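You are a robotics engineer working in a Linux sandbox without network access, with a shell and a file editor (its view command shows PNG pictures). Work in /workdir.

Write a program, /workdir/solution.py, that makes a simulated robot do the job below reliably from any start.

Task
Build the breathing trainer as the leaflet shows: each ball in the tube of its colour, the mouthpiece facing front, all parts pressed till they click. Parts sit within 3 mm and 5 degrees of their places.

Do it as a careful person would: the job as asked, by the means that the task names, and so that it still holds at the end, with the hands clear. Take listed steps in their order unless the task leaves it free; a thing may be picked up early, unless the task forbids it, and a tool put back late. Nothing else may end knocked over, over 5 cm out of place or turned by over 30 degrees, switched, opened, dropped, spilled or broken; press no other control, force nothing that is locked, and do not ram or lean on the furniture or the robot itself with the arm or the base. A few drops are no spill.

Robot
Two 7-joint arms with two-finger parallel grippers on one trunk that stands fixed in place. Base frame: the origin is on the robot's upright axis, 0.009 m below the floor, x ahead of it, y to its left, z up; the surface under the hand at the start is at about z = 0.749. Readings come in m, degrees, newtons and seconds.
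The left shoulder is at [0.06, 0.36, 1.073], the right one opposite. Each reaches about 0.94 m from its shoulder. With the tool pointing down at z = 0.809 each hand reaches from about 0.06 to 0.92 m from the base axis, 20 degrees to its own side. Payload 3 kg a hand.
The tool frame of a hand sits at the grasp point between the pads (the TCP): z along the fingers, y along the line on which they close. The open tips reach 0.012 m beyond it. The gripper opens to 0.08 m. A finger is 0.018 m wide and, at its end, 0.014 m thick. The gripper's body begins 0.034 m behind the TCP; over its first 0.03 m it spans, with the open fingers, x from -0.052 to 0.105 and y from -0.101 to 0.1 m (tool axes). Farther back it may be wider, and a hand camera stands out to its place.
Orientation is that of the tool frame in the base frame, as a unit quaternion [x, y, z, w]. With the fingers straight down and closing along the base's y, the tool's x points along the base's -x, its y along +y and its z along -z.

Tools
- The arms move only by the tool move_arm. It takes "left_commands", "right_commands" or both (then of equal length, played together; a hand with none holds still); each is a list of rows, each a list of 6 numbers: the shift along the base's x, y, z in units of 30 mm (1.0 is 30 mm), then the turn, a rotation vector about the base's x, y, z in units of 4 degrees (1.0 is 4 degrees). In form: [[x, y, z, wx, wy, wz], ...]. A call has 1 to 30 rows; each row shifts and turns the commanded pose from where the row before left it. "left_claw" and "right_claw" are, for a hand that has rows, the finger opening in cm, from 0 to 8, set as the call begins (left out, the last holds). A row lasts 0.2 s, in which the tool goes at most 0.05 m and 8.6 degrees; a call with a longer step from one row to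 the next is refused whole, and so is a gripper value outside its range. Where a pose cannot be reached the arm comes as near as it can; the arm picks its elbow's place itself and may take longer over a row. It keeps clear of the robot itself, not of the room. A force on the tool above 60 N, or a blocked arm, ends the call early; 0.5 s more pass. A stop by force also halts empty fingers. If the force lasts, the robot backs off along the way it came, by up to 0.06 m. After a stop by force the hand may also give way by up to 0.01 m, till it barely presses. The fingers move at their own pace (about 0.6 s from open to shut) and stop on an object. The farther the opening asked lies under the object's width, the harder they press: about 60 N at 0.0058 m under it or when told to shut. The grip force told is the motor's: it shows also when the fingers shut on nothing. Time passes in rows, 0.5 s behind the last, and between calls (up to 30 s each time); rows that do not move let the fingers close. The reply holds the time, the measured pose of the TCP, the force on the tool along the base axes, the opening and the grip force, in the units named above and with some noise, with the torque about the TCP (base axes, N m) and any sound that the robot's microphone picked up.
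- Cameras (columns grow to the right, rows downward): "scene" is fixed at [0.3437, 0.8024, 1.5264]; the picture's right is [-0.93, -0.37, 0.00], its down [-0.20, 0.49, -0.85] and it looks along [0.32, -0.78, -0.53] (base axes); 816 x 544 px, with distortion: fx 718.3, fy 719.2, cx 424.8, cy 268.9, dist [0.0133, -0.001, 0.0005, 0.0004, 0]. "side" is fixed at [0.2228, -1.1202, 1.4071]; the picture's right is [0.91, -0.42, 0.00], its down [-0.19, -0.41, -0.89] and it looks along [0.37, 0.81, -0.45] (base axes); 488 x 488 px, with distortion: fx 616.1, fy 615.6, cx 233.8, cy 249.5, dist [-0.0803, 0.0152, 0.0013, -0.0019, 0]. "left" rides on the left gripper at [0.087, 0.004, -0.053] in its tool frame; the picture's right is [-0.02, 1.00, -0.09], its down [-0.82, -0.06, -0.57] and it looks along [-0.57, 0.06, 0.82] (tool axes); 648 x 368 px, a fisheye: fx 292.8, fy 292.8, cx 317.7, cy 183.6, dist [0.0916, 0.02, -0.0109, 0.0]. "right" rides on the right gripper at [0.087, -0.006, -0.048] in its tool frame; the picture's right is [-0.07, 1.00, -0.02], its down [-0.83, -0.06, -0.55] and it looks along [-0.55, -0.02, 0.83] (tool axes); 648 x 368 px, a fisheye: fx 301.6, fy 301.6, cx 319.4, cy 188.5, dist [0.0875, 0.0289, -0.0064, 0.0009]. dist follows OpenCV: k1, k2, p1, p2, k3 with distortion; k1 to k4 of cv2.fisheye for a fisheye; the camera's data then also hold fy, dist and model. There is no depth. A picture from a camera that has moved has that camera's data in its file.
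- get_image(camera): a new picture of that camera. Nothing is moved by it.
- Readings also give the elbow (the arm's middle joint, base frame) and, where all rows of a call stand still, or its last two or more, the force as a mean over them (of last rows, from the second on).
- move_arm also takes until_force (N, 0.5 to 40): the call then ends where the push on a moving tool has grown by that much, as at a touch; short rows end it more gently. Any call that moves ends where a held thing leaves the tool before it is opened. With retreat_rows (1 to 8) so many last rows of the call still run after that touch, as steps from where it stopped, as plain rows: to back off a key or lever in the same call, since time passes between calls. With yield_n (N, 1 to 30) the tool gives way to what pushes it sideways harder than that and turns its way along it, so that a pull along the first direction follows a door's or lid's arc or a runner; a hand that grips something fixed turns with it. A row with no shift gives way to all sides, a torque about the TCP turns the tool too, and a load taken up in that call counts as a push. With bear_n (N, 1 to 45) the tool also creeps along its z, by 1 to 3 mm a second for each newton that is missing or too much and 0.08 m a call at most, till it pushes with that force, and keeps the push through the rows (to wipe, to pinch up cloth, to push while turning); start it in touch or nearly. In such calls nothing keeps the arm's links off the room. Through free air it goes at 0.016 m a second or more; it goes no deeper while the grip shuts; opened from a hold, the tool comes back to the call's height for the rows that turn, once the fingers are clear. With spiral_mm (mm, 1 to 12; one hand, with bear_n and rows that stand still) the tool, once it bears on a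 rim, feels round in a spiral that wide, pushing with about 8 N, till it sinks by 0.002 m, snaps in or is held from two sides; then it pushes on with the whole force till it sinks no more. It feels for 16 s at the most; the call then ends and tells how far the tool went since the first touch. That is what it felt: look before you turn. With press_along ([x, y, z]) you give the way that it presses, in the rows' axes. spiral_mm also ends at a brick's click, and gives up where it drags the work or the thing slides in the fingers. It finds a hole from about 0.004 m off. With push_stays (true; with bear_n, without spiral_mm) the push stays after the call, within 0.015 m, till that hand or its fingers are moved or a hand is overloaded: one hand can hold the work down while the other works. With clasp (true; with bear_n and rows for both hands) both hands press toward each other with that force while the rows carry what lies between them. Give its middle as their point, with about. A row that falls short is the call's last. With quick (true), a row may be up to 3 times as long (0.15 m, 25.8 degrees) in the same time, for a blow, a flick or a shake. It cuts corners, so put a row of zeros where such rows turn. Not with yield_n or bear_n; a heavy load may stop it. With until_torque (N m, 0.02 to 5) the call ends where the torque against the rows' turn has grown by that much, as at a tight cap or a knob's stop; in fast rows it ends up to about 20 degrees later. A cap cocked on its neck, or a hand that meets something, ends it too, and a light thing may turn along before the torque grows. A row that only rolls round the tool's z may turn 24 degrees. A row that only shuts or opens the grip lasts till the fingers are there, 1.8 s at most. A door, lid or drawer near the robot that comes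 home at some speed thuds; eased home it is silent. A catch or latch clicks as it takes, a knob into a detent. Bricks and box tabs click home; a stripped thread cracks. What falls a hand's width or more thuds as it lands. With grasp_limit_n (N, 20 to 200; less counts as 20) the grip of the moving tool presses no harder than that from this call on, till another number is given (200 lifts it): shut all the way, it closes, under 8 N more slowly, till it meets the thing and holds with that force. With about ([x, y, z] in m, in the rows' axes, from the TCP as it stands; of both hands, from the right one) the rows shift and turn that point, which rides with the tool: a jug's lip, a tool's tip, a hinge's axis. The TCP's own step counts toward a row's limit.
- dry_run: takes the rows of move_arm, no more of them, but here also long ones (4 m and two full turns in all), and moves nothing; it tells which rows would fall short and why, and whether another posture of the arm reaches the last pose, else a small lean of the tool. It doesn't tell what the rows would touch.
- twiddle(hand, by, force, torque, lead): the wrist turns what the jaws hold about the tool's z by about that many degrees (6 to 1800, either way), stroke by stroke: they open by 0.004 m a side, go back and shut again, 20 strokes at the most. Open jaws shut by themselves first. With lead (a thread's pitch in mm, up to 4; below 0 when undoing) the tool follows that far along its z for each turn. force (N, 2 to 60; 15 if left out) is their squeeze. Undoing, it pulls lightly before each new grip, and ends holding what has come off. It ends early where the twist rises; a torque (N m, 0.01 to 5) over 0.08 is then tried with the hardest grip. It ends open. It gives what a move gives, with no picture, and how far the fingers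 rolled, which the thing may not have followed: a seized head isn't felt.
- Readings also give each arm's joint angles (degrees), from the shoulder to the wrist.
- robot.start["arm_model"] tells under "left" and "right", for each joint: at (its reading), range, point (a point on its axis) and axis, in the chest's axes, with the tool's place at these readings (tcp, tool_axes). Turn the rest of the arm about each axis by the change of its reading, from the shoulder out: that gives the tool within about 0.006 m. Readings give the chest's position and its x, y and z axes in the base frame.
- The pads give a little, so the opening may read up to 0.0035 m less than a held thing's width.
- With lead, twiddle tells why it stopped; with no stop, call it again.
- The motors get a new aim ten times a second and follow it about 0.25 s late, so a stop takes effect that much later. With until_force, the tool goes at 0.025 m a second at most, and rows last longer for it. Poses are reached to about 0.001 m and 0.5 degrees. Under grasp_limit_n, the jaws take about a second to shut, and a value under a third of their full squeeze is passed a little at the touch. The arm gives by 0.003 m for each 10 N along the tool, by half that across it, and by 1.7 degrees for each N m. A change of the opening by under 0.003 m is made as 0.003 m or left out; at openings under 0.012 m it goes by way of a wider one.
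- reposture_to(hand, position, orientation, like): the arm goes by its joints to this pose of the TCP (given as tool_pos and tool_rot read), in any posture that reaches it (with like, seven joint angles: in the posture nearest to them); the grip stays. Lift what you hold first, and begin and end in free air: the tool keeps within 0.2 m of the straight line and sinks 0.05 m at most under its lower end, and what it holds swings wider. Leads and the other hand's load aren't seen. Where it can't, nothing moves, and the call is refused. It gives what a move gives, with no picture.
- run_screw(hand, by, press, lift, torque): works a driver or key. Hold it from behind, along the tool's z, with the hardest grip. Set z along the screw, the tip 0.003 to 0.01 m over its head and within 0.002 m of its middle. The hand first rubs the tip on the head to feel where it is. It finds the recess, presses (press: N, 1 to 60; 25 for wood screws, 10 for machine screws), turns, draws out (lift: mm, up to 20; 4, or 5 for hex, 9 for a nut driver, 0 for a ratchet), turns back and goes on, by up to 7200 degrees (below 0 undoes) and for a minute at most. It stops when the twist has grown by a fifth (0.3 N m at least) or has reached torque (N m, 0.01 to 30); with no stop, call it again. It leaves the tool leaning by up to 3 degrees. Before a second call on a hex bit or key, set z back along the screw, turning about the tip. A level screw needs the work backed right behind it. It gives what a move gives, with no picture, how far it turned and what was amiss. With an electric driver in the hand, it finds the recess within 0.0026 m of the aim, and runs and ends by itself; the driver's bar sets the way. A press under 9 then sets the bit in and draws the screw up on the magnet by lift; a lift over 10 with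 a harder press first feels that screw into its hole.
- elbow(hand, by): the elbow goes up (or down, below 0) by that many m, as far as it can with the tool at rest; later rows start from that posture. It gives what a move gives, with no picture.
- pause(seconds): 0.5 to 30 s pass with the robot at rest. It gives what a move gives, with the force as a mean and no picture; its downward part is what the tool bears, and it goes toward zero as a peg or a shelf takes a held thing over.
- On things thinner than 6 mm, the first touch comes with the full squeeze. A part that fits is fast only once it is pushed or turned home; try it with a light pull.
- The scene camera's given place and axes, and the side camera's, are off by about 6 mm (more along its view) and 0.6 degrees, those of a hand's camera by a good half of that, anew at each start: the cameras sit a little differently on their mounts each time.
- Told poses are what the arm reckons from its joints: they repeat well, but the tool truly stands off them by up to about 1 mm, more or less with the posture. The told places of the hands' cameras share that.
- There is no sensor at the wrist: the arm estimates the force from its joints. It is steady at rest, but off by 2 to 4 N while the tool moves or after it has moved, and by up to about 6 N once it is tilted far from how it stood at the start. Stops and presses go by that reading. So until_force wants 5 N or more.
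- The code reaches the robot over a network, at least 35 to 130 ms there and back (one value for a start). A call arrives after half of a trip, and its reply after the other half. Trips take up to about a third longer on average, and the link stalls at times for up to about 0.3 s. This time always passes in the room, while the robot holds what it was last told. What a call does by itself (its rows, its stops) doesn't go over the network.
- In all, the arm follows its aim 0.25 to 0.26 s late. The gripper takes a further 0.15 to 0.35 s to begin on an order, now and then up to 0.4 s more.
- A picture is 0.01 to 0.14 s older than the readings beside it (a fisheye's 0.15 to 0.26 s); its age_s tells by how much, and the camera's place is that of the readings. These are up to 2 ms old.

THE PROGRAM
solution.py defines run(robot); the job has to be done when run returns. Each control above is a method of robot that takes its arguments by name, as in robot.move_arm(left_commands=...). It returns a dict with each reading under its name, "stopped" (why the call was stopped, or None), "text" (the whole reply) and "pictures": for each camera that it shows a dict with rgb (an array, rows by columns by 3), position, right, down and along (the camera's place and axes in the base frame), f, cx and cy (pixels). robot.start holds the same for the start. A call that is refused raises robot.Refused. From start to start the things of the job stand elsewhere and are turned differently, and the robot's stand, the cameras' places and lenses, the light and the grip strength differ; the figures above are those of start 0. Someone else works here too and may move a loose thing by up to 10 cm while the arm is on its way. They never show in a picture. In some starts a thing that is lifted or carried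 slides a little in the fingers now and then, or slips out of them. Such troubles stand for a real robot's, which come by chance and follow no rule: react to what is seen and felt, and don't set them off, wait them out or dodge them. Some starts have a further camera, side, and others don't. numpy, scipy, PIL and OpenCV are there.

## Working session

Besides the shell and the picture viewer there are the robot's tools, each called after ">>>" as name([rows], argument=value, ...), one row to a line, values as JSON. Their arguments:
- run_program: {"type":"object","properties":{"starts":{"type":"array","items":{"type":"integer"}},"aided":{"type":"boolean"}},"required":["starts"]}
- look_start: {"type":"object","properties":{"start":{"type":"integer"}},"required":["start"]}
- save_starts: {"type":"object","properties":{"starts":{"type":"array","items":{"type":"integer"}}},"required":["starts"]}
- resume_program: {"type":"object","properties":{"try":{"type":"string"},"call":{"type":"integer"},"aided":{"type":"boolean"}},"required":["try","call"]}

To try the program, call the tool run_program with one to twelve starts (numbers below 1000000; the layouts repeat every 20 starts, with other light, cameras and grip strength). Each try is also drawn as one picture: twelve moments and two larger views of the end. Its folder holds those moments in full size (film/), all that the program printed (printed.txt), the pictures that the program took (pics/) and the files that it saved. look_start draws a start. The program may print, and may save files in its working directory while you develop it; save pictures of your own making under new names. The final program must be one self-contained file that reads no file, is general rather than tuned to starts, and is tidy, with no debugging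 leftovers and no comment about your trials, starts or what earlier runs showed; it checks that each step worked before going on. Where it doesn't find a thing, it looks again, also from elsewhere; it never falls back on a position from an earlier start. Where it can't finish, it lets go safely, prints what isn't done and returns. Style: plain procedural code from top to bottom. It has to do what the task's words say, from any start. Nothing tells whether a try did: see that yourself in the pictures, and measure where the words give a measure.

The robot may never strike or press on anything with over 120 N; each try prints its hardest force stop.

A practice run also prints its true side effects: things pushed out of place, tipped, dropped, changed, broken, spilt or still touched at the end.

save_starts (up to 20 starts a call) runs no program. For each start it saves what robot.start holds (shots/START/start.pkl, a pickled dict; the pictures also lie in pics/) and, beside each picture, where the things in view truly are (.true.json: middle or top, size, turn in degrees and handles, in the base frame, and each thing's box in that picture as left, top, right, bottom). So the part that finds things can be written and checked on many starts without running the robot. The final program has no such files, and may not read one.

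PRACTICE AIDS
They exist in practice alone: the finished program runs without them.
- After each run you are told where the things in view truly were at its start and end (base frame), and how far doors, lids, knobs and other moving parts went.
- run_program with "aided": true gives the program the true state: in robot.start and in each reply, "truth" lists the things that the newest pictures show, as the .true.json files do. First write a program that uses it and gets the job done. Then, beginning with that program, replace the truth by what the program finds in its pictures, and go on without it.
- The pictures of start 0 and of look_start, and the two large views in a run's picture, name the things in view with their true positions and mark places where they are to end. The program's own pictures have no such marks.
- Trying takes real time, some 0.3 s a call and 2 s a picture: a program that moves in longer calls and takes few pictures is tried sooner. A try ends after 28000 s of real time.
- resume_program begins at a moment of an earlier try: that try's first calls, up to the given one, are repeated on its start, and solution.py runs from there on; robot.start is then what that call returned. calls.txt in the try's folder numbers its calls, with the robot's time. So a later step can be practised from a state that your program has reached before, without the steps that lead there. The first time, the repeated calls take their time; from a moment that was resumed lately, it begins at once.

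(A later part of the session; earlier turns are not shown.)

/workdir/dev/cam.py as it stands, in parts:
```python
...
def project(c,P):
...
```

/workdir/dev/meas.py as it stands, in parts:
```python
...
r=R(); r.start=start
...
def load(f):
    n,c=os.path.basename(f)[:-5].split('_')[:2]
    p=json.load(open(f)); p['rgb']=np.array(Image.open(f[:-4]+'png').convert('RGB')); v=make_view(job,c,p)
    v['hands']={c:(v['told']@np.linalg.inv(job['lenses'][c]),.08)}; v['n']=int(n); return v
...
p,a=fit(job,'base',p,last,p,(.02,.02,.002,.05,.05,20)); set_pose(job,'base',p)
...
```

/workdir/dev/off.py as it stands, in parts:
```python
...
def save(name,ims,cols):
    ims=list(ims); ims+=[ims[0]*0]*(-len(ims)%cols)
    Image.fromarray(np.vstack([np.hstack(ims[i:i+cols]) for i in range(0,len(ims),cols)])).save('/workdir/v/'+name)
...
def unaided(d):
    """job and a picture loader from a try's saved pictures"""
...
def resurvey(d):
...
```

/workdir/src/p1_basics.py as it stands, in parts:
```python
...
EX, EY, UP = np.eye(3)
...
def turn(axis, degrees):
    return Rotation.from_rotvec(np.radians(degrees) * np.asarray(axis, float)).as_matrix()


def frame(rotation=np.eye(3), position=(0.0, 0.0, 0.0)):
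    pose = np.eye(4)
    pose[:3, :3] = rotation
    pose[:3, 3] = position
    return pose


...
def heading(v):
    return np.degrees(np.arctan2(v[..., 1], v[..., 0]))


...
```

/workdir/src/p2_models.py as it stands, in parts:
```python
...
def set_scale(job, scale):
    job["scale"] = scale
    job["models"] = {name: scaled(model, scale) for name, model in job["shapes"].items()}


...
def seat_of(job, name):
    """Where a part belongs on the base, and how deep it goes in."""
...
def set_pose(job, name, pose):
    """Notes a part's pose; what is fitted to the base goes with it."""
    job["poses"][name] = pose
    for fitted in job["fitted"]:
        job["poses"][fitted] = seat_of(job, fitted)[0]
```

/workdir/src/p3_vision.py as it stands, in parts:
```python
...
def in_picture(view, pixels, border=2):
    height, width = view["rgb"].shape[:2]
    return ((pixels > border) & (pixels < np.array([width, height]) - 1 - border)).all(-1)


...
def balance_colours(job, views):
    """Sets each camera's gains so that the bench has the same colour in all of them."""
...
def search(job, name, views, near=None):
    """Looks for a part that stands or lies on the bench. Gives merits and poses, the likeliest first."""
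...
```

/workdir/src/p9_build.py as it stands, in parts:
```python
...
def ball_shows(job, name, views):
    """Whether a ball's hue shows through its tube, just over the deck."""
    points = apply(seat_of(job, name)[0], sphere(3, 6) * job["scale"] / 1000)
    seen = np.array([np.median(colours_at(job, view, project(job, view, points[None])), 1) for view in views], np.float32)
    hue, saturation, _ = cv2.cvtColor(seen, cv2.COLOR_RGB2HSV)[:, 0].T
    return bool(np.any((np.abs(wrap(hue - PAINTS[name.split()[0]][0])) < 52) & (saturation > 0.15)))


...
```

View /workdir/runs/060_start138/film.png

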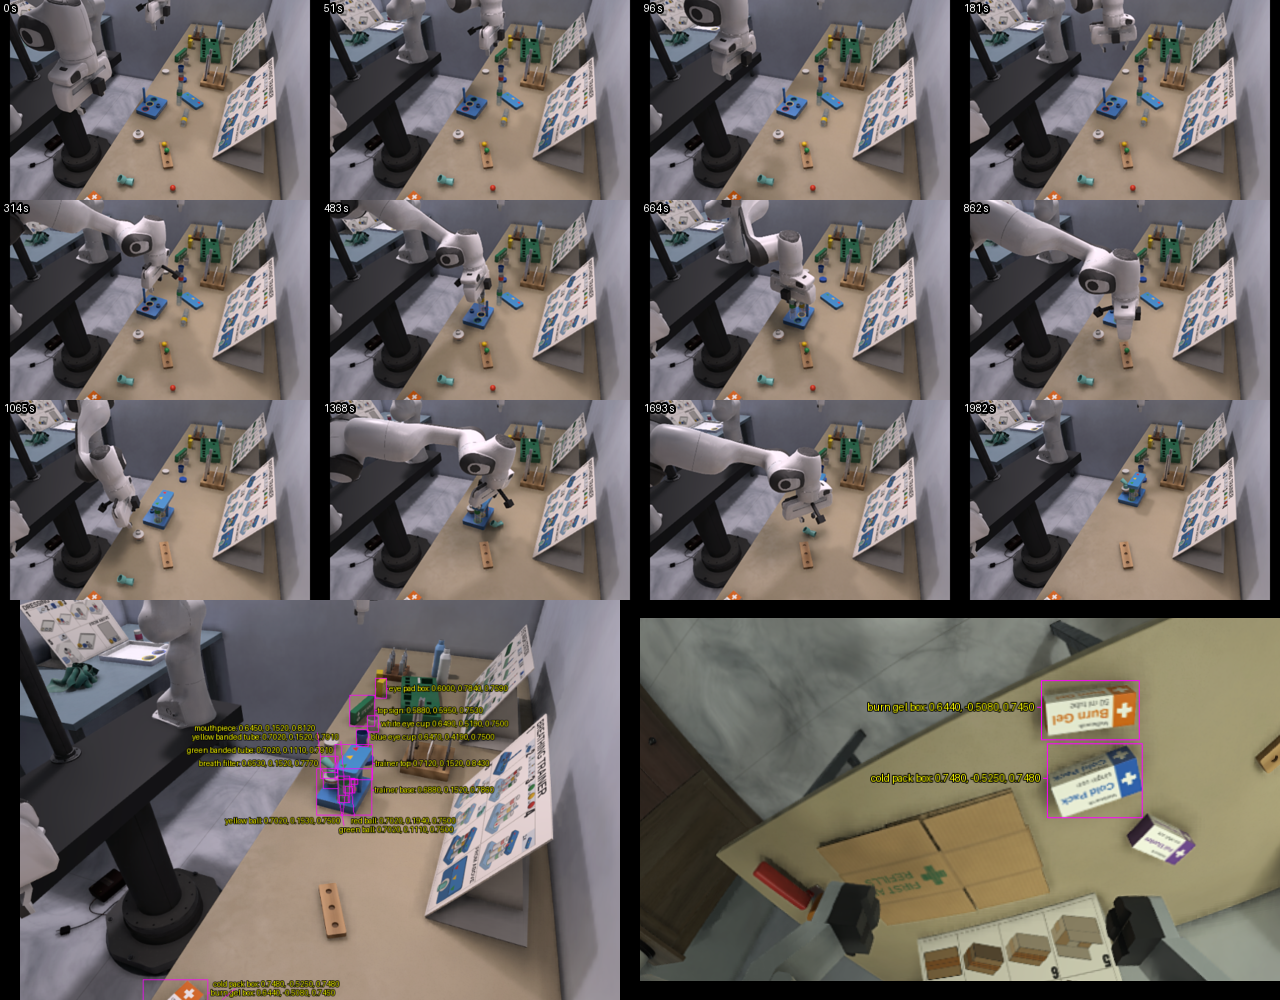

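>>> run_program(starts=[120,121,122,123,124,125,126,127,128,129])

```text
start 120: the program ran to its end; ended at 1680 s after 1000 calls; force stops 0; side effects: none; picture: runs/061_start120/film.png
truly, at the start (base frame, m): trainer base middle [0.822, -0.112, 0.81], turned -15.0 degrees; red ball middle [0.84, -0.305, 0.77], turned 162.0 degrees; yellow ball middle [0.859, -0.341, 0.77], turned 35.0 degrees; green ball middle [0.878, -0.376, 0.77], turned -7.0 degrees; red banded tube middle [0.649, -0.004, 0.804], turned -111.0 degrees; yellow banded tube middle [0.853, 0.072, 0.764], turned 91.0 degrees; green banded tube middle [0.684, 0.056, 0.764], turned -23.0 degrees; trainer top middle [0.613, -0.362, 0.759], turned -80.0 degrees; breath filter middle [0.637, -0.202, 0.774], turned 93.0 degrees; mouthpiece middle [0.739, -0.353, 0.763], turned -95.0 degrees; blue dust cap middle [0.712, 0.224, 0.758], turned -44.0 degrees; white dust cap middle [0.641, 0.257, 0.758], turned -70.0 degrees; grooved post middle [0.793, 0.274, 0.833], turned -82.0 degrees; grooved post middle [0.784, 0.34, 0.833], turned -82.0 degrees; burn gel box middle [0.614, -0.625, 0.764], turned -89.0 degrees; picture plate middle [0.832, 0.313, 0.787], turned -82.0 degrees
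truly, at the end (base frame, m): trainer base middle [0.72, -0.05, 0.81], turned -107.0 degrees; red ball middle [0.748, -0.011, 0.771], turned -26.0 degrees; yellow ball middle [0.734, -0.055, 0.771], turned -159.0 degrees; green ball middle [0.721, -0.098, 0.771], turned 58.0 degrees; red banded tube middle [0.747, -0.011, 0.815], turned 172.0 degrees; yellow banded tube middle [0.734, -0.054, 0.815], turned -57.0 degrees; green banded tube middle [0.721, -0.098, 0.815], turned -86.0 degrees; trainer top middle [0.744, -0.058, 0.871], turned -107.0 degrees; breath filter middle [0.684, -0.039, 0.8], turned 6.0 degrees; mouthpiece middle [0.675, -0.037, 0.837], turned -107.0 degrees; burn gel box middle [0.614, -0.625, 0.764], turned -89.0 degrees; cold pack box middle [0.771, -0.614, 0.778], turned -40.0 degrees; brown carton left bottom flap middle [0.701, -0.749, 0.757], turned to 0.0 degrees (shut 90.0, open 0.0); brown carton front bottom flap middle [0.689, -0.782, 0.751], turned to 0.0 degrees (shut 90.0, open 0.0); brown carton left wall middle [0.784, -0.771, 0.757], turned to 2.0 degrees (shut 90.0, open 0.0); foil blanket box middle [0.855, -0.556, 0.764], turned -41.0 degrees
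truly, parts that move: brown carton left bottom flap turns from 90 (shut) to 0 (open) degrees: 0 at the start, 0 to 0 on the way, 0 at the end; brown carton front bottom flap turns from 90 (shut) to 0 (open) degrees: 0 at the start, 0 to 0 on the way, 0 at the end; brown carton left wall turns from 90 (shut) to 0 (open) degrees: 2 at the start, 2 to 2 on the way, 2 at the end
The breathing trainer is built.

start 121: the program ran to its end; ended at 1557 s after 937 calls; force stops 0; side effects: none; picture: runs/061_start121/film.png
truly, at the start (base frame, m): trainer base middle [0.593, 0.231, 0.809], turned 8.0 degrees; red ball middle [0.709, -0.132, 0.759], turned 155.0 degrees; yellow ball middle [0.793, 0.019, 0.769], turned -90.0 degrees; green ball middle [0.779, -0.021, 0.771], turned 127.0 degrees; red banded tube middle [0.715, 0.218, 0.803], turned -64.0 degrees; yellow banded tube middle [0.808, 0.267, 0.763], turned -142.0 degrees; green banded tube middle [0.787, 0.169, 0.803], turned -50.0 degrees; trainer top middle [0.704, 0.018, 0.757], turned 102.0 degrees; breath filter middle [0.774, -0.288, 0.773], turned 166.0 degrees; mouthpiece middle [0.729, -0.225, 0.761], turned -2.0 degrees; white dust cap middle [0.538, 0.393, 0.756], turned -75.0 degrees; blue dust cap middle [0.651, 0.427, 0.756], turned -109.0 degrees; grooved post middle [0.66, 0.53, 0.84], turned -92.0 degrees; blue eye cup middle [0.594, 0.54, 0.768], turned -41.0 degrees; cold pack box middle [0.836, -0.373, 0.801], turned 50.0 degrees; grooved post middle [0.663, 0.603, 0.84], turned -92.0 degrees
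truly, at the end (base frame, m): trainer base middle [0.68, 0.044, 0.809], turned -90.0 degrees; red ball middle [0.696, 0.09, 0.77], turned 82.0 degrees; yellow ball middle [0.695, 0.044, 0.77], turned 116.0 degrees; green ball middle [0.696, -0.001, 0.77], turned -103.0 degrees; red banded tube middle [0.695, 0.09, 0.814], turned -165.0 degrees; yellow banded tube middle [0.695, 0.044, 0.814], turned -28.0 degrees; green banded tube middle [0.695, -0.001, 0.814], turned -32.0 degrees; trainer top middle [0.706, 0.044, 0.871], turned -90.0 degrees; breath filter middle [0.642, 0.044, 0.799], turned 166.0 degrees; mouthpiece middle [0.633, 0.044, 0.837], turned -87.0 degrees; grooved post middle [0.66, 0.53, 0.84], turned -92.0 degrees; blue eye cup middle [0.594, 0.54, 0.768], turned -41.0 degrees; picture plate middle [0.71, 0.564, 0.789], turned -92.0 degrees; small mirror middle [0.758, 0.562, 0.797], turned -92.0 degrees; slotted block middle [0.708, 0.564, 0.761], turned -92.0 degrees; blue dust cap middle [0.651, 0.427, 0.756], turned -109.0 degrees
truly, parts that move: brown carton left bottom flap turns from 90 (shut) to 0 (open) degrees: 0 at the start, 0 to 0 on the way, 0 at the end
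Setback: the fingers met something on their way to the yellow tube.
The breathing trainer is built.

start 122: the program ran to its end; ended at 1907 s after 1155 calls; force stops 0; side effects: none; picture: runs/061_start122/film.png
truly, at the start (base frame, m): trainer base middle [0.688, -0.267, 0.8], turned 86.0 degrees; red ball middle [0.78, -0.426, 0.761], turned -136.0 degrees; yellow ball middle [0.805, -0.362, 0.764], turned -89.0 degrees; green ball middle [0.76, -0.468, 0.761], turned -48.0 degrees; red banded tube middle [0.774, -0.037, 0.756], turned -31.0 degrees; yellow banded tube middle [0.738, -0.102, 0.756], turned -42.0 degrees; green banded tube middle [0.846, -0.149, 0.756], turned 60.0 degrees; trainer top middle [0.633, -0.068, 0.75], turned 87.0 degrees; breath filter middle [0.532, -0.522, 0.766], turned 33.0 degrees; mouthpiece middle [0.572, -0.446, 0.754], turned -113.0 degrees; white dust cap middle [0.662, 0.185, 0.749], turned -130.0 degrees; blue eye cup middle [0.7, 0.285, 0.762], turned -72.0 degrees; blue dust cap middle [0.806, 0.129, 0.749], turned -158.0 degrees; burn gel box middle [0.549, -0.627, 0.757], turned -146.0 degrees; grooved post middle [0.915, 0.157, 0.826], turned -101.0 degrees; white eye cup middle [0.815, 0.289, 0.762], turned -70.0 degrees
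truly, at the end (base frame, m): 
Setback: stopped in row 1 (left hand): the force on the tool changed by as much as was asked.
The breathing trainer is built.

start 123: the simulator could not run this start; take another

start 124: the program ran to its end; ended at 1677 s after 1056 calls; force stops 0; side effects: none; picture: runs/061_start124/film.png
truly, at the start (base frame, m): trainer base middle [0.768, -0.063, 0.811], turned -2.0 degrees; red ball middle [0.777, -0.279, 0.77], turned 6.0 degrees; yellow ball middle [0.763, -0.321, 0.77], turned -135.0 degrees; green ball middle [0.749, -0.363, 0.77], turned -42.0 degrees; red banded tube middle [0.622, -0.007, 0.806], turned -77.0 degrees; yellow banded tube middle [0.806, 0.081, 0.765], turned -98.0 degrees; green banded tube middle [0.846, 0.184, 0.806], turned -129.0 degrees; trainer top middle [0.644, 0.127, 0.759], turned 62.0 degrees; breath filter middle [0.572, -0.231, 0.775], turned 164.0 degrees; mouthpiece middle [0.582, -0.289, 0.777], turned -66.0 degrees; white dust cap middle [0.616, 0.324, 0.757], turned -69.0 degrees; ball holder middle [0.763, -0.321, 0.755], turned -108.0 degrees; cold pack box middle [0.676, -0.497, 0.767], turned -96.0 degrees; blue dust cap middle [0.694, 0.362, 0.757], turned -154.0 degrees; grooved post middle [0.784, 0.379, 0.842], turned -120.0 degrees; burn gel box middle [0.561, -0.546, 0.764], turned -43.0 degrees
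truly, at the end (base frame, m): trainer base middle [0.718, -0.088, 0.811], turned -89.0 degrees; red ball middle [0.733, -0.04, 0.771], turned 94.0 degrees; yellow ball middle [0.734, -0.087, 0.771], turned -145.0 degrees; green ball middle [0.734, -0.135, 0.771], turned -161.0 degrees; red banded tube middle [0.732, -0.041, 0.817], turned -64.0 degrees; yellow banded tube middle [0.733, -0.087, 0.817], turned 102.0 degrees; green banded tube middle [0.734, -0.134, 0.817], turned 35.0 degrees; trainer top middle [0.744, -0.087, 0.874], turned -88.0 degrees; breath filter middle [0.679, -0.089, 0.801], turned -135.0 degrees; mouthpiece middle [0.67, -0.089, 0.839], turned -89.0 degrees; burn gel box middle [0.561, -0.546, 0.764], turned -43.0 degrees; top sign middle [0.668, 0.614, 0.77], turned -103.0 degrees; brown carton left bottom flap middle [0.641, -0.665, 0.757], turned to 0.0 degrees (shut 90.0, open 0.0); brown carton front bottom flap middle [0.617, -0.69, 0.751], turned to 0.0 degrees (shut 90.0, open 0.0); cold pack box middle [0.676, -0.497, 0.767], turned -96.0 degrees; blue eye cup middle [0.67, 0.468, 0.768], turned -120.0 degrees
truly, parts that move: brown carton left bottom flap turns from 90 (shut) to 0 (open) degrees: 0 at the start, 0 to 0 on the way, 0 at the end; brown carton front bottom flap turns from 90 (shut) to 0 (open) degrees: 0 at the start, 0 to 0 on the way, 0 at the end; brown carton left wall turns from 90 (shut) to 0 (open) degrees: 2 at the start, 2 to 2 on the way, 2 at the end
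Setback: stopped in row 10 (left hand): the held thing left the tool.
Setback: stopped in row 5 (left hand): the held thing left the tool.
The breathing trainer is built.

start 125: the program ran to its end; ended at 1551 s after 914 calls; force stops 0; side effects: none; picture: runs/061_start125/film.png
truly, at the start (base frame, m): trainer base middle [0.765, 0.047, 0.794], turned -86.0 degrees; red ball middle [0.794, -0.173, 0.756], turned -3.0 degrees; yellow ball middle [0.806, -0.215, 0.756], turned -153.0 degrees; green ball middle [0.782, -0.13, 0.756], turned 98.0 degrees; red banded tube middle [0.644, -0.126, 0.751], turned -73.0 degrees; yellow banded tube middle [0.769, 0.193, 0.751], turned 33.0 degrees; green banded tube middle [0.586, 0.051, 0.751], turned 116.0 degrees; trainer top middle [0.579, 0.238, 0.746], turned 30.0 degrees; breath filter middle [0.871, 0.059, 0.761], turned 51.0 degrees; mouthpiece middle [0.657, -0.24, 0.762], turned 5.0 degrees; ball holder middle [0.794, -0.173, 0.743], turned -74.0 degrees; burn gel box middle [0.709, -0.43, 0.752], turned -100.0 degrees; white dust cap middle [0.515, 0.322, 0.745], turned -116.0 degrees; grooved post middle [0.726, 0.448, 0.826], turned -93.0 degrees; blue eye cup middle [0.523, 0.439, 0.757], turned -43.0 degrees; blue dust cap middle [0.627, 0.457, 0.745], turned -79.0 degrees
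truly, at the end (base frame, m): trainer base middle [0.692, -0.053, 0.794], turned -90.0 degrees; red ball middle [0.705, -0.01, 0.757], turned -90.0 degrees; yellow ball middle [0.705, -0.052, 0.757], turned -138.0 degrees; green ball middle [0.706, -0.096, 0.757], turned 58.0 degrees; red banded tube middle [0.706, -0.01, 0.799], turned 81.0 degrees; yellow banded tube middle [0.706, -0.052, 0.799], turned 45.0 degrees; green banded tube middle [0.706, -0.095, 0.799], turned 90.0 degrees; trainer top middle [0.716, -0.052, 0.852], turned -89.0 degrees; breath filter middle [0.656, -0.053, 0.784], turned 71.0 degrees; mouthpiece middle [0.648, -0.053, 0.82], turned -89.0 degrees; grooved post middle [0.73, 0.519, 0.826], turned -93.0 degrees; top sign middle [0.494, 0.659, 0.761], turned -33.0 degrees; white eye cup middle [0.575, 0.512, 0.757], turned -91.0 degrees; grooved post middle [0.726, 0.448, 0.826], turned -93.0 degrees; blue eye cup middle [0.523, 0.439, 0.757], turned -43.0 degrees; blue dust cap middle [0.627, 0.457, 0.745], turned -79.0 degrees
truly, parts that move: brown carton front bottom flap turns from 90 (shut) to 0 (open) degrees: 0 at the start, 0 to 0 on the way, 0 at the end; brown carton left bottom flap turns from 90 (shut) to 0 (open) degrees: 0 at the start, 0 to 0 on the way, 0 at the end; brown carton back bottom flap turns from 90 (shut) to 0 (open) degrees: 0 at the start, 0 to 0 on the way, 0 at the end; brown carton right bottom flap turns from 90 (shut) to 0 (open) degrees: -0 at the start, -0 to -0 on the way, -0 at the end
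Setback: the yellow tube is no longer where it was.
The breathing trainer is built.

start 126: the program ran to its end; ended at 1430 s after 915 calls; force stops 0; side effects: none; picture: runs/061_start126/film.png
truly, at the start (base frame, m): trainer base middle [0.806, -0.146, 0.804], turned 12.0 degrees; red ball middle [0.723, -0.327, 0.768], turned 93.0 degrees; yellow ball middle [0.75, -0.305, 0.768], turned -7.0 degrees; green ball middle [0.732, -0.377, 0.765], turned -83.0 degrees; red banded tube middle [0.687, 0.063, 0.76], turned -29.0 degrees; yellow banded tube middle [0.659, -0.094, 0.799], turned -77.0 degrees; green banded tube middle [0.829, -0.026, 0.799], turned -85.0 degrees; trainer top middle [0.588, -0.168, 0.755], turned 18.0 degrees; breath filter middle [0.66, 0.009, 0.77], turned -109.0 degrees; mouthpiece middle [0.591, -0.323, 0.758], turned -80.0 degrees; white dust cap middle [0.571, 0.252, 0.753], turned -97.0 degrees; blue eye cup middle [0.558, 0.343, 0.764], turned -126.0 degrees; blue dust cap middle [0.632, 0.316, 0.753], turned -135.0 degrees; grooved post middle [0.778, 0.262, 0.83], turned -133.0 degrees; burn gel box middle [0.544, -0.573, 0.762], turned -69.0 degrees; ball holder middle [0.744, -0.332, 0.751], turned -105.0 degrees
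truly, at the end (base frame, m): 
The breathing trainer is built.

start 127: the program ran to its end; ended at 1638 s after 944 calls; force stops 1, the hardest at 61 N; side effects: none; picture: runs/061_start127/film.png
truly, at the start (base frame, m): trainer base middle [0.77, -0.184, 0.793], turned 87.0 degrees; red ball middle [0.671, -0.387, 0.748], turned -80.0 degrees; yellow ball middle [0.833, -0.42, 0.759], turned -110.0 degrees; green ball middle [0.843, -0.38, 0.759], turned -98.0 degrees; red banded tube middle [0.64, -0.118, 0.752], turned 165.0 degrees; yellow banded tube middle [0.719, 0.031, 0.752], turned 112.0 degrees; green banded tube middle [0.796, 0.006, 0.789], turned -100.0 degrees; trainer top middle [0.866, 0.001, 0.747], turned -94.0 degrees; breath filter middle [0.56, -0.263, 0.761], turned 3.0 degrees; mouthpiece middle [0.605, -0.431, 0.751], turned 153.0 degrees; white dust cap middle [0.654, 0.236, 0.747], turned -69.0 degrees; blue dust cap middle [0.774, 0.183, 0.747], turned -56.0 degrees; grooved post middle [0.866, 0.139, 0.821], turned -85.0 degrees; blue eye cup middle [0.704, 0.289, 0.759], turned -97.0 degrees; burn gel box middle [0.556, -0.615, 0.754], turned -147.0 degrees; grooved post middle [0.86, 0.204, 0.821], turned -85.0 degrees
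truly, at the end (base frame, m): trainer base middle [0.685, 0.002, 0.793], turned -105.0 degrees; red ball middle [0.708, 0.038, 0.758], turned 164.0 degrees; yellow ball middle [0.697, -0.001, 0.758], turned 143.0 degrees; green ball middle [0.687, -0.041, 0.758], turned 47.0 degrees; red banded tube middle [0.709, 0.038, 0.798], turned 64.0 degrees; yellow banded tube middle [0.698, -0.002, 0.798], turned 40.0 degrees; green banded tube middle [0.687, -0.041, 0.798], turned 13.0 degrees; trainer top middle [0.707, -0.004, 0.85], turned -106.0 degrees; breath filter middle [0.652, 0.011, 0.784], turned -102.0 degrees; mouthpiece middle [0.644, 0.013, 0.819], turned -105.0 degrees; burn gel box middle [0.556, -0.615, 0.754], turned -147.0 degrees; cold pack box middle [0.678, -0.641, 0.755], turned -101.0 degrees; eye pad box middle [0.752, 0.625, 0.772], turned -105.0 degrees; top sign middle [0.699, 0.481, 0.762], turned -95.0 degrees; eye pad box middle [0.74, 0.708, 0.772], turned -89.0 degrees; brown carton left bottom flap middle [0.58, -0.77, 0.747], turned to 0.0 degrees (shut 90.0, open 0.0)
truly, parts that move: brown carton left bottom flap turns from 90 (shut) to 0 (open) degrees: 0 at the start, 0 to 0 on the way, 0 at the end; brown carton front bottom flap turns from 90 (shut) to 0 (open) degrees: 0 at the start, 0 to 0 on the way, 0 at the end
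The breathing trainer is built.

start 128: the program ran to its end; ended at 2084 s after 1237 calls; force stops 0; side effects: none; picture: runs/061_start128/film.png
truly, at the start (base frame, m): trainer base middle [0.673, -0.286, 0.787], turned 89.0 degrees; red ball middle [0.761, -0.41, 0.752], turned -109.0 degrees; yellow ball middle [0.792, -0.316, 0.754], turned -118.0 degrees; green ball middle [0.775, -0.37, 0.752], turned -109.0 degrees; red banded tube middle [0.666, -0.185, 0.782], turned -101.0 degrees; yellow banded tube middle [0.562, -0.198, 0.746], turned -102.0 degrees; green banded tube middle [0.864, 0.024, 0.782], turned -116.0 degrees; trainer top middle [0.8, -0.142, 0.741], turned 24.0 degrees; breath filter middle [0.558, -0.378, 0.755], turned 165.0 degrees; mouthpiece middle [0.642, -0.577, 0.745], turned -86.0 degrees; white dust cap middle [0.637, 0.113, 0.741], turned -104.0 degrees; blue dust cap middle [0.744, 0.105, 0.741], turned -83.0 degrees; burn gel box middle [0.515, -0.731, 0.749], turned -64.0 degrees; cold pack box middle [0.635, -0.676, 0.75], turned -159.0 degrees; blue eye cup middle [0.739, 0.207, 0.754], turned -122.0 degrees; grooved post middle [0.874, 0.211, 0.819], turned -141.0 degrees
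truly, at the end (base frame, m): trainer base middle [0.686, -0.058, 0.787], turned -108.0 degrees; red ball middle [0.71, -0.023, 0.752], turned -172.0 degrees; yellow ball middle [0.698, -0.062, 0.752], turned -164.0 degrees; green ball middle [0.686, -0.101, 0.752], turned -67.0 degrees; red banded tube middle [0.711, -0.023, 0.792], turned -57.0 degrees; yellow banded tube middle [0.698, -0.062, 0.792], turned -7.0 degrees; green banded tube middle [0.686, -0.1, 0.792], turned -56.0 degrees; trainer top middle [0.707, -0.065, 0.842], turned -108.0 degrees; breath filter middle [0.653, -0.047, 0.778], turned -78.0 degrees; mouthpiece middle [0.646, -0.045, 0.812], turned -108.0 degrees; cold pack box middle [0.635, -0.676, 0.75], turned -159.0 degrees; burn gel box middle [0.515, -0.731, 0.749], turned -64.0 degrees; eye pad box middle [0.787, 0.647, 0.763], turned -93.0 degrees; eye pad box middle [0.793, 0.563, 0.763], turned -109.0 degrees; foil blanket box middle [0.748, -0.715, 0.746], turned -142.0 degrees; top sign middle [0.748, 0.461, 0.755], turned -97.0 degrees
truly, parts that move: brown carton left bottom flap turns from 90 (shut) to 0 (open) degrees: 0 at the start, 0 to 0 on the way, 0 at the end; brown carton left wall turns from 90 (shut) to 0 (open) degrees: 2 at the start, 2 to 2 on the way, 2 at the end; brown carton left top flap turns from 90 (shut) to 0 (open) degrees: 0 at the start, 0 to 0 on the way, 0 at the end; brown carton front bottom flap turns from 90 (shut) to 0 (open) degrees: 0 at the start, 0 to 0 on the way, 0 at the end
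Setback: the mouthpiece is not in its seat.
The breathing trainer is built.

start 129: the program ran to its end; ended at 1751 s after 994 calls; force stops 0; side effects: none; picture: runs/061_start129/film.png
truly, at the start (base frame, m): trainer base middle [0.748, -0.188, 0.802], turned -103.0 degrees; red ball middle [0.746, -0.434, 0.77], turned 10.0 degrees; yellow ball middle [0.778, -0.346, 0.767], turned 98.0 degrees; green ball middle [0.767, -0.388, 0.767], turned -105.0 degrees; red banded tube middle [0.616, -0.102, 0.761], turned 13.0 degrees; yellow banded tube middle [0.741, 0.125, 0.761], turned 32.0 degrees; green banded tube middle [0.726, -0.078, 0.797], turned -110.0 degrees; trainer top middle [0.829, -0.017, 0.756], turned -87.0 degrees; breath filter middle [0.642, -0.456, 0.77], turned -177.0 degrees; mouthpiece middle [0.547, -0.498, 0.772], turned 153.0 degrees; white dust cap middle [0.694, 0.187, 0.755], turned -143.0 degrees; blue eye cup middle [0.631, 0.311, 0.767], turned -149.0 degrees; blue dust cap middle [0.693, 0.274, 0.755], turned -117.0 degrees; white eye cup middle [0.72, 0.349, 0.767], turned -64.0 degrees
truly, at the end (base frame, m): trainer base middle [0.703, -0.011, 0.802], turned -90.0 degrees; red ball middle [0.717, 0.03, 0.767], turned 85.0 degrees; yellow ball middle [0.717, -0.011, 0.767], turned 169.0 degrees; green ball middle [0.717, -0.051, 0.767], turned -91.0 degrees; red banded tube middle [0.716, 0.03, 0.807], turned 120.0 degrees; yellow banded tube middle [0.716, -0.011, 0.807], turned 103.0 degrees; green banded tube middle [0.717, -0.051, 0.807], turned -90.0 degrees; trainer top middle [0.726, -0.01, 0.857], turned -90.0 degrees; breath filter middle [0.669, -0.011, 0.793], turned -106.0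 degrees; mouthpiece middle [0.661, -0.011, 0.827], turned -88.0 degrees; burn gel box middle [0.61, -0.676, 0.763], turned -44.0 degrees; cold pack box middle [0.708, -0.585, 0.767], turned -87.0 degrees; eye pad box middle [0.724, 0.666, 0.778], turned -101.0 degrees; eye pad box middle [0.706, 0.748, 0.778], turned -85.0 degrees; top sign middle [0.752, 0.493, 0.772], turned -96.0 degrees; brown carton left bottom flap middle [0.572, -0.827, 0.756], turned to 0.0 degrees (shut 90.0, open 0.0)
truly, parts that move: brown carton left bottom flap turns from 90 (shut) to 0 (open) degrees: 0 at the start, 0 to 0 on the way, 0 at the end; brown carton left wall turns from 90 (shut) to 0 (open) degrees: 2 at the start, 2 to 2 on the way, 2 at the end
Setback: the yellow tube is no longer where it was.
Setback: stopped in row 14 (right hand): the held thing left the tool.
The breathing trainer is built.
```

```bash
cd /workdir && (python3 dev/meas.py 061_start122; python3 dev/meas.py 061_start126) 2>&1 | tail -24
python3 - <<'E'
import re
s=open('/workdir/dev/t2.py').read()
new='''T={120:[(.72,-.05,.81,-107),(.748,-.011,.771),(.734,-.055,.771),(.721,-.098,.771),(.747,-.011,.815),(.734,-.054,.815),(.721,-.098,.815),(.744,-.058,.871,-107),(.684,-.039,.8),(.675,-.037,.837,-107)],
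121:[(.68,.044,.809,-90),(.696,.09,.77),(.695,.044,.77),(.696,-.001,.77),(.695,.09,.814),(.695,.044,.814),(.695,-.001,.814),(.706,.044,.871,-90),(.642,.044,.799),(.633,.044,.837,-87)],
124:[(.718,-.088,.811,-89),(.733,-.04,.771),(.734,-.087,.771),(.734,-.135,.771),(.732,-.041,.817),(.733,-.087,.817),(.734,-.134,.817),(.744,-.087,.874,-88),(.679,-.089,.801),(.67,-.089,.839,-89)],
125:[(.692,-.053,.794,-90),(.705,-.01,.757),(.705,-.052,.757),(.706,-.096,.757),(.706,-.01,.799),(.706,-.052,.799),(.706,-.095,.799),(.716,-.052,.852,-89),(.656,-.053,.784),(.648,-.053,.82,-89)],
127:[(.685,.002,.793,-105),(.708,.038,.758),(.697,-.001,.758),(.687,-.041,.758),(.709,.038,.798),(.698,-.002,.798),(.687,-.041,.798),(.707,-.004,.85,-106),(.652,.011,.784),(.644,.013,.819,-105)],
128:[(.686,-.058,.787,-108),(.71,-.023,.752),(.698,-.062,.752),(.686,-.101,.752),(.711,-.023,.792),(.698,-.062,.792),(.686,-.1,.792),(.707,-.065,.842,-108),(.653,-.047,.778),(.646,-.045,.812,-108)],
129:[(.703,-.011,.802,-90),(.717,.03,.767),(.717,-.011,.767),(.717,-.051,.767),(.716,.03,.807),(.716,-.011,.807),(.717,-.051,.807),(.726,-.01,.857,-90),(.669,-.011,.793),(.661,-.011,.827,-88)]}
'''
exec(re.sub(r'T=\{.*?\}\n',new,s,flags=re.S))
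E
grep -vE "^ *[0-9]+ [0-9.]+ s (move_arm|pause|get_image|dry_run|reposture_to|elbow)$" runs/061_start127/calls.txt | head
```

```text
calibration [0.02, 0.02, 0.76, 0.72, 0.0, 0.0, 0.0, 0.47, 0.42, 0.55] 1.027 0.7448 ('red', 'yellow', 'green')
base 0.49 0.48 [ 0.706 -0.046  0.74 ] -90.1
red tube 0.67 off mm [ 1.2 -0.7  3.4] tilt 0.5 yaw -0.0
yellow tube 0.69 off mm [1.2 0.6 3.7] tilt 0.9 yaw -0.0
green tube 0.67 off mm [ 1.6 -4.1  3.5] tilt 1.7 yaw 0.0
red ball shows True
yellow ball shows True
green ball shows True
top 0.58 off mm [-0.7  1.4  2.9] tilt 0.7 yaw 1.0
filter 0.49 off mm [ 1.4 -0.4  2.7] tilt 3.1 yaw -0.0
mouthpiece 0.61 off mm [ 1.3 -1.5  3.8] tilt 1.6 yaw 1.7
calibration [0.81, 0.7, 0.82, 0.83, 0.8, 0.89, 0.77, 0.75, 0.81, 0.82] 1.023 0.7448 ('red', 'yellow', 'green')
base 0.72 0.7 [0.688 0.034 0.745] -90.5
red tube 0.86 off mm [-0.6  0.1  1.1] tilt 0.6 yaw 0.0
yellow tube 0.82 off mm [-0.4 -0.1  1.1] tilt 0.4 yaw 0.0
green tube 0.82 off mm [ 0.1 -0.6  1.3] tilt 0.3 yaw -0.0
red ball shows True
yellow ball shows False
green ball shows True
top 0.6 off mm [ 0.  -0.1  0.6] tilt 0.1 yaw -0.0
filter 0.66 off mm [-0.1 -1.3  0.7] tilt 0.1 yaw -0.0
mouthpiece 0.72 off mm [-0.1 -1.4  0.6] tilt 0.6 yaw 0.5
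120 scale 1.052 worst off 0.9 mm top 0 deg, mouthpiece 0 deg
121 scale 1.060 worst off 1.1 mm top 0 deg, mouthpiece 3 deg
124 scale 1.085 worst off 1.1 mm top 1 deg, mouthpiece 0 deg
125 scale 0.994 worst off 1.5 mm top 1 deg, mouthpiece 1 deg
127 scale 0.955 worst off 1.3 mm top -1 deg, mouthpiece 0 deg
128 scale 0.944 worst off 1.4 mm top 0 deg, mouthpiece 0 deg
129 scale 0.946 worst off 1.1 mm top 0 deg, mouthpiece 2 deg
```

>>> run_program(starts=[143])

```text
start 143: the program ran to its end; ended at 1129 s after 742 calls; force stops 0; side effects: none; picture: runs/062_start143/film.png
truly, at the start (base frame, m): trainer base middle [0.821, -0.06, 0.799], turned -10.0 degrees; red ball middle [0.729, -0.257, 0.751], turned 142.0 degrees; yellow ball middle [0.804, -0.199, 0.761], turned 41.0 degrees; green ball middle [0.831, -0.231, 0.761], turned -140.0 degrees; red banded tube middle [0.607, 0.243, 0.755], turned -4.0 degrees; yellow banded tube middle [0.8, 0.086, 0.794], turned -108.0 degrees; green banded tube middle [0.624, 0.094, 0.755], turned 62.0 degrees; trainer top middle [0.608, -0.095, 0.75], turned 117.0 degrees; breath filter middle [0.648, -0.224, 0.765], turned 18.0 degrees; mouthpiece middle [0.827, -0.391, 0.767], turned -47.0 degrees; white dust cap middle [0.574, 0.353, 0.748], turned -69.0 degrees; burn gel box middle [0.601, -0.458, 0.756], turned -56.0 degrees; ball holder middle [0.831, -0.231, 0.746], turned -51.0 degrees; blue dust cap middle [0.691, 0.376, 0.748], turned -70.0 degrees; blue eye cup middle [0.574, 0.44, 0.76], turned -146.0 degrees
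truly, at the end (base frame, m): trainer base middle [0.719, -0.045, 0.799], turned -76.0 degrees; red ball middle [0.722, 0.001, 0.761], turned 156.0 degrees; yellow ball middle [0.732, -0.041, 0.761], turned -115.0 degrees; green ball middle [0.744, -0.083, 0.761], turned 64.0 degrees; red banded tube middle [0.722, 0.002, 0.805], turned 75.0 degrees; yellow banded tube middle [0.733, -0.041, 0.805], turned 46.0 degrees; green banded tube middle [0.744, -0.084, 0.805], turned -76.0 degrees; trainer top middle [0.743, -0.039, 0.86], turned -76.0 degrees; breath filter middle [0.683, -0.054, 0.79], turned 52.0 degrees; mouthpiece middle [0.675, -0.056, 0.826], turned -75.0 degrees; top sign middle [0.61, 0.643, 0.763], turned -86.0 degrees; white eye cup middle [0.624, 0.486, 0.76], turned -88.0 degrees; grooved post middle [0.745, 0.464, 0.825], turned -124.0 degrees; grooved post middle [0.783, 0.52, 0.825], turned -124.0 degrees; burn gel box middle [0.601, -0.458, 0.756], turned -56.0 degrees; blue eye cup middle [0.574, 0.44, 0.76], turned -146.0 degrees
truly, parts that move: brown carton left bottom flap turns from 90 (shut) to 0 (open) degrees: 0 at the start, 0 to 0 on the way, 0 at the end; brown carton left wall turns from 90 (shut) to 0 (open) degrees: 2 at the start, 2 to 2 on the way, 2 at the end; brown carton front bottom flap turns from 90 (shut) to 0 (open) degrees: 0 at the start, 0 to 0 on the way, 0 at the end; brown carton left top flap turns from 90 (shut) to 0 (open) degrees: 0 at the start, 0 to 0 on the way, 0 at the end
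The breathing trainer is built.
```

View /workdir/runs/061_start122/film.png

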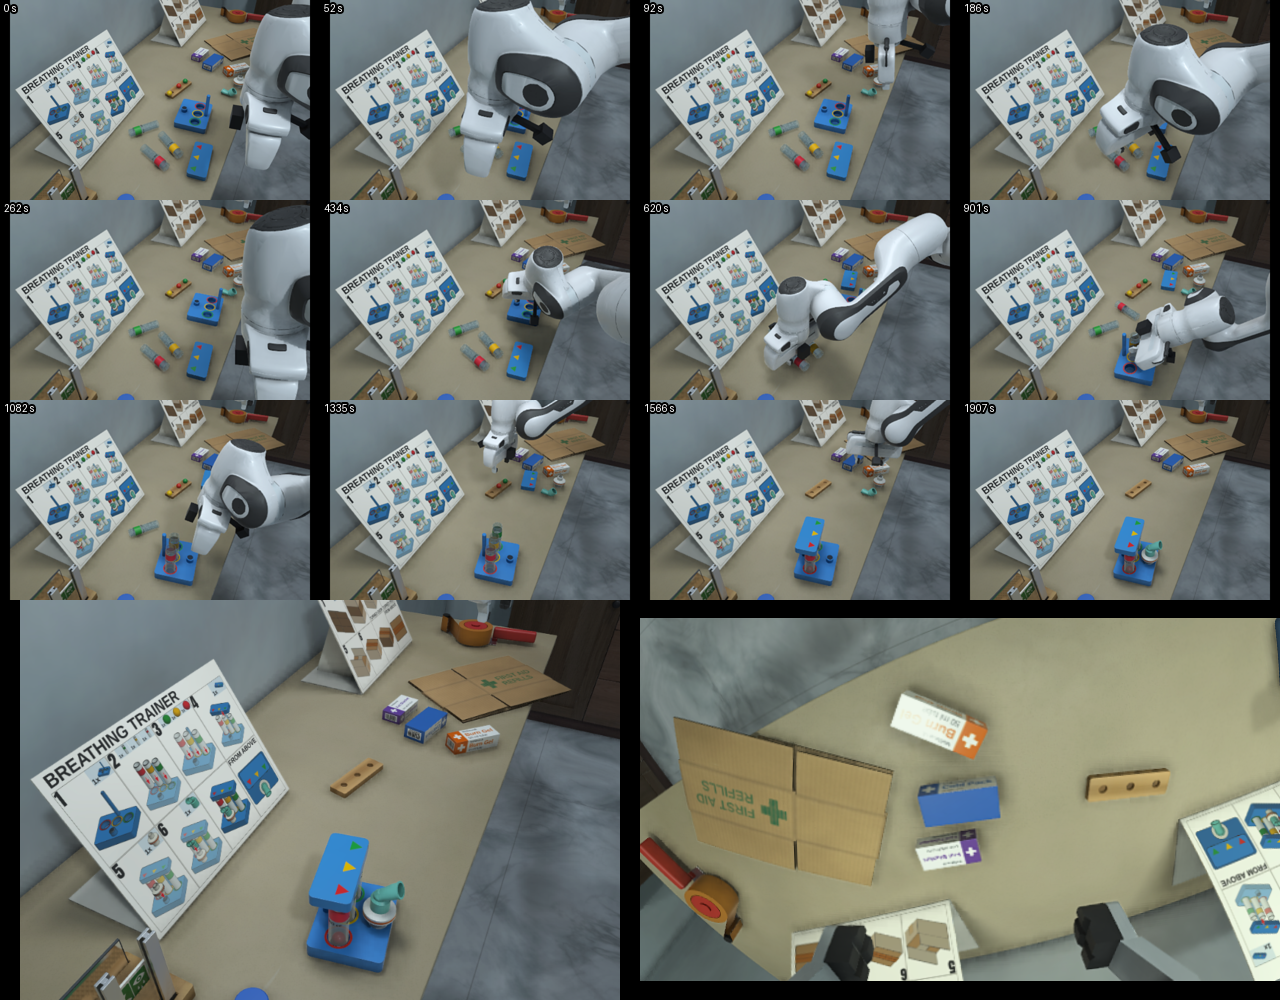

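```bash
cd /workdir && cmp solution.py dev/final_060.py && cat dev/meas.py; ls runs/061_start122/pics | wc -l; python3 - <<'E'
import glob,os,json,numpy as np
fs=sorted(glob.glob('/workdir/runs/061_start122/pics/*.json'),key=lambda f:int(os.path.basename(f).split('_')[0]))
fs=[f for f in fs if 'true' not in f and not os.path.basename(f).startswith('000')]
for i,f in list(enumerate(fs))[24:62]:
    p=json.load(open(f)); q,a=np.array(p['position']),np.array(p['along']); t=(.775-q[2])/a[2]
    print(i,os.path.basename(f),(q+t*a)[:2].round(2),round(t,2))
E
```

```text
# measures the end state of an unaided try from its last two hand pictures
import sys; exec(open('/workdir/dev/off.py').read())
from scipy.optimize import least_squares
d=sys.argv[1]
fs=sorted(glob.glob(f'/workdir/runs/{d}/pics/*.json'),key=lambda f:int(os.path.basename(f).split('_')[0]))
start=pickle.load(open(sorted(glob.glob('/workdir/shots/*/start.pkl'))[0],'rb'))
class R: pass
r=R(); r.start=start
job=start_job(r)
def load(f):
    n,c=os.path.basename(f)[:-5].split('_')[:2]
    p=json.load(open(f)); p['rgb']=np.array(Image.open(f[:-4]+'png').convert('RGB')); v=make_view(job,c,p)
    v['hands']={c:(v['told']@np.linalg.inv(job['lenses'][c]),.08)}; v['n']=int(n); return v
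fs=[f for f in fs if 'true' not in f and not os.path.basename(f).startswith('000')]
V=[load(f) for f in fs[:34]]
views=V[:24:3]
balance_colours(job,views)
job['poses']={'base':search(job,'base',views)[0][1]}
calibrate(job,views,(8,8,6,4,3),.02)
close=V[24:34]
job['poses']={'base':search(job,'base',close[-5:])[0][1]}
calibrate(job,close,(12,10,7,4,3,2,2),.02)
print('calibration',[round(agreement(job,'base',job['poses']['base'],[v]),2) for v in close],round(job['scale'],3),round(job['bench'],4),socket_colours(job,close))
last=[load(f) for f in fs[-2:]]
names=[c+k for k in(' tube',' ball') for c in COLOURS]+['top','filter','mouthpiece']
set_fitted(job,names)
m,p=search(job,'base',last)[0]; set_pose(job,'base',p)
set_fitted(job,[],names)
p,a=fit(job,'base',p,last,p,(.02,.02,.002,.05,.05,20)); set_pose(job,'base',p)
print('base',round(m,2),round(a,2),p[:3,3],round(heading(p[:3,0]),1))
ims=[]
for n in names:
    if 'ball' in n: print(n,'shows',ball_shows(job,n,last)); continue
    seat=seat_of(job,n)[0]
    sp=(.005,.005,.005,5,5,.01 if job['models'][n]['round'] else 10.)
    a,q=best_first(fit(job,n,seat@frame(turn(UP,y),z*UP),last,seat,sp,(10,7,4,2))[::-1] for y in([-20,-10,0,10,20] if n=='mouthpiece' else [0]) for z in(0,.004,.008))[0]
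    print(n,round(a,2),'off mm',(1000*unapply(seat,q[:3,3])).round(1),'tilt',round(angle_between(q[:3,2],UP),1),'yaw',round(wrap(heading(q[:3,0])-heading(seat[:3,0])),1))
    ims+=[draw(job,v,n,q,txt=n) for v in last]
save('meas.png',ims,4)
330
24 163_left.json [ 0.7  -0.29] 0.35
25 170_left.json [ 0.59 -0.35] 0.32
26 176_left.json [ 0.69 -0.19] 0.18
27 181_left.json [ 0.7  -0.28] 0.28
28 198_left.json [0.62 0.45] 0.35
29 203_left.json [0.58 0.45] 0.35
30 209_left.json [0.62 0.49] 0.35
31 214_left.json [0.63 0.17] 0.35
32 220_left.json [0.59 0.17] 0.35
33 225_left.json [0.63 0.21] 0.35
34 230_left.json [0.83 0.1 ] 0.37
35 236_left.json [0.79 0.1 ] 0.37
36 241_left.json [0.83 0.14] 0.37
37 246_left.json [0.83 0.35] 0.36
38 251_left.json [0.79 0.35] 0.36
39 257_left.json [0.83 0.39] 0.36
40 265_right.json [ 0.59 -0.46] 0.35
41 271_right.json [ 0.55 -0.46] 0.35
42 276_right.json [ 0.59 -0.5 ] 0.35
43 281_right.json [ 0.6  -0.18] 0.35
44 286_right.json [ 0.56 -0.18] 0.35
45 292_right.json [ 0.6  -0.22] 0.35
46 297_right.json [ 0.79 -0.11] 0.35
47 302_right.json [ 0.75 -0.11] 0.35
48 307_right.json [ 0.79 -0.15] 0.35
49 313_right.json [ 0.79 -0.35] 0.35
50 318_right.json [ 0.75 -0.36] 0.35
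51 323_right.json [ 0.79 -0.4 ] 0.35
52 340_left.json [ 0.66 -0.34] 0.36
53 345_left.json [ 0.68 -0.32] 0.37
54 350_left.json [ 0.66 -0.32] 0.21
55 356_left.json [ 0.65 -0.34] 0.21
56 362_left.json [ 0.7  -0.26] 0.18
57 373_right.json [ 0.67 -0.31] 0.35
58 378_right.json [ 0.63 -0.32] 0.35
59 383_right.json [ 0.64 -0.32] 0.2
60 389_right.json [ 0.66 -0.31] 0.21
61 394_right.json [ 0.66 -0.33] 0.2
```

```bash
cd /workdir && sed -i 's/^V=\[load(f) for f in fs\[:34\]\]/o=int(sys.argv[2]) if len(sys.argv)>2 else 0; V=[load(f) for f in fs[o:o+34]]/' dev/meas.py && python3 dev/meas.py 061_start122 28
cat > dev/t1.py <<'E'
exec(open('/workdir/dev/off.py').read())
job,fs,load=unaided('061_start122')
V=[load(f) for f in fs[:62]]; balance_colours(job,V[:24:3]); job['bench']=.741; set_scale(job,1.02)
for nm,W in (('sweep 1',V[:24:3]),('163,170',V[24:26]),('176,181',V[26:28]),('sweep 2',V[28:52:3])):
    job['poses']={}; r=search(job,'base',W)
    print(nm,[(round(m,2),p[:2,3],round(heading(p[:3,0]))) for m,p in r[:1]])
ims=[cv2.resize(V[k]['rgb'],(432,245)) for k in (25,26,27)]
d='061_start126'; job,groups,close=resurvey(d); _,fs,load=unaided(d)
job['poses']={}; set_pose(job,'base',frame(turn(UP,-90.5),(.688,.034,job['bench']))); seat=seat_of(job,'yellow ball')[0]
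W=[load(f) for f in fs[-60:]]
W=[v for v in W if in_picture(v,project(job,v,seat[:3,3]),40) and v['position'][0]<.6 and v['position'][2]<.97 and np.linalg.norm(v['position']-seat[:3,3])<.3]
print([(v['n'],ball_shows(job,'yellow ball',[v])) for v in W])
for v in W[-6:]:
    x,y=project(job,v,seat[:3,3]); im=cv2.getRectSubPix(v['rgb'],(240,136),(float(x),float(y)))[::-1,::-1]
    im=cv2.resize(im,(432,245),interpolation=cv2.INTER_CUBIC); cv2.putText(im,str(v['n']),(4,16),0,.5,(255,255,0),1); ims.append(im)
save('m.png',ims,3)
E
python3 dev/t1.py; awk '$1>=181 && $1<=198' runs/061_start122/calls.txt | tr '\n' ';'
```

```text
calibration [0.56, 0.5, 0.75, 0.77, 0.81, 0.56, 0.55, 0.73, 0.75, 0.74] 1.042 0.7405 ('red', 'yellow', 'green')
base 0.65 0.62 [ 0.704 -0.044  0.74 ] -90.1
red tube 0.76 off mm [0.6 0.6 1.5] tilt 0.9 yaw -0.0
yellow tube 0.74 off mm [0.7 0.6 1.3] tilt 0.7 yaw -0.0
green tube 0.78 off mm [-0.4 -0.8  1.3] tilt 0.5 yaw -0.0
red ball shows True
yellow ball shows True
green ball shows True
top 0.64 off mm [-0.3  0.8  0.7] tilt 0.4 yaw 0.6
filter 0.65 off mm [ 0.3 -1.2  0.8] tilt 0.3 yaw 0.0
mouthpiece 0.73 off mm [ 0.2 -1.   1.2] tilt 0.6 yaw 0.7
sweep 1 [(0.47, array([ 0.689, -0.272]), 87)]
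163,170 [(0.41, array([ 0.688, -0.265]), 88)]
176,181 [(0.52, array([ 0.649, -0.314]), 87)]
sweep 2 [(0.53, array([ 0.65 , -0.322]), 86)]
[(457, False), (462, False), (530, False), (535, False), (576, True), (581, True), (625, True), (630, True), (673, True), (678, True), (732, True), (737, True), (797, False), (802, False), (832, False), (837, False), (959, False), (965, False)]
181 250.7 s pause;182 250.7 s get_image;183 250.9 s dry_run;184 256.1 s move_arm;185 256.8 s move_arm;186 258.2 s pause;187 258.3 s get_image;188 258.4 s dry_run;189 260.2 s move_arm;190 261.0 s move_arm;191 262.4 s pause;192 262.5 s get_image;193 262.6 s dry_run;194 264.5 s move_arm;195 265.2 s move_arm;196 266.6 s pause;197 266.7 s get_image;198 266.9 s dry_run;
```

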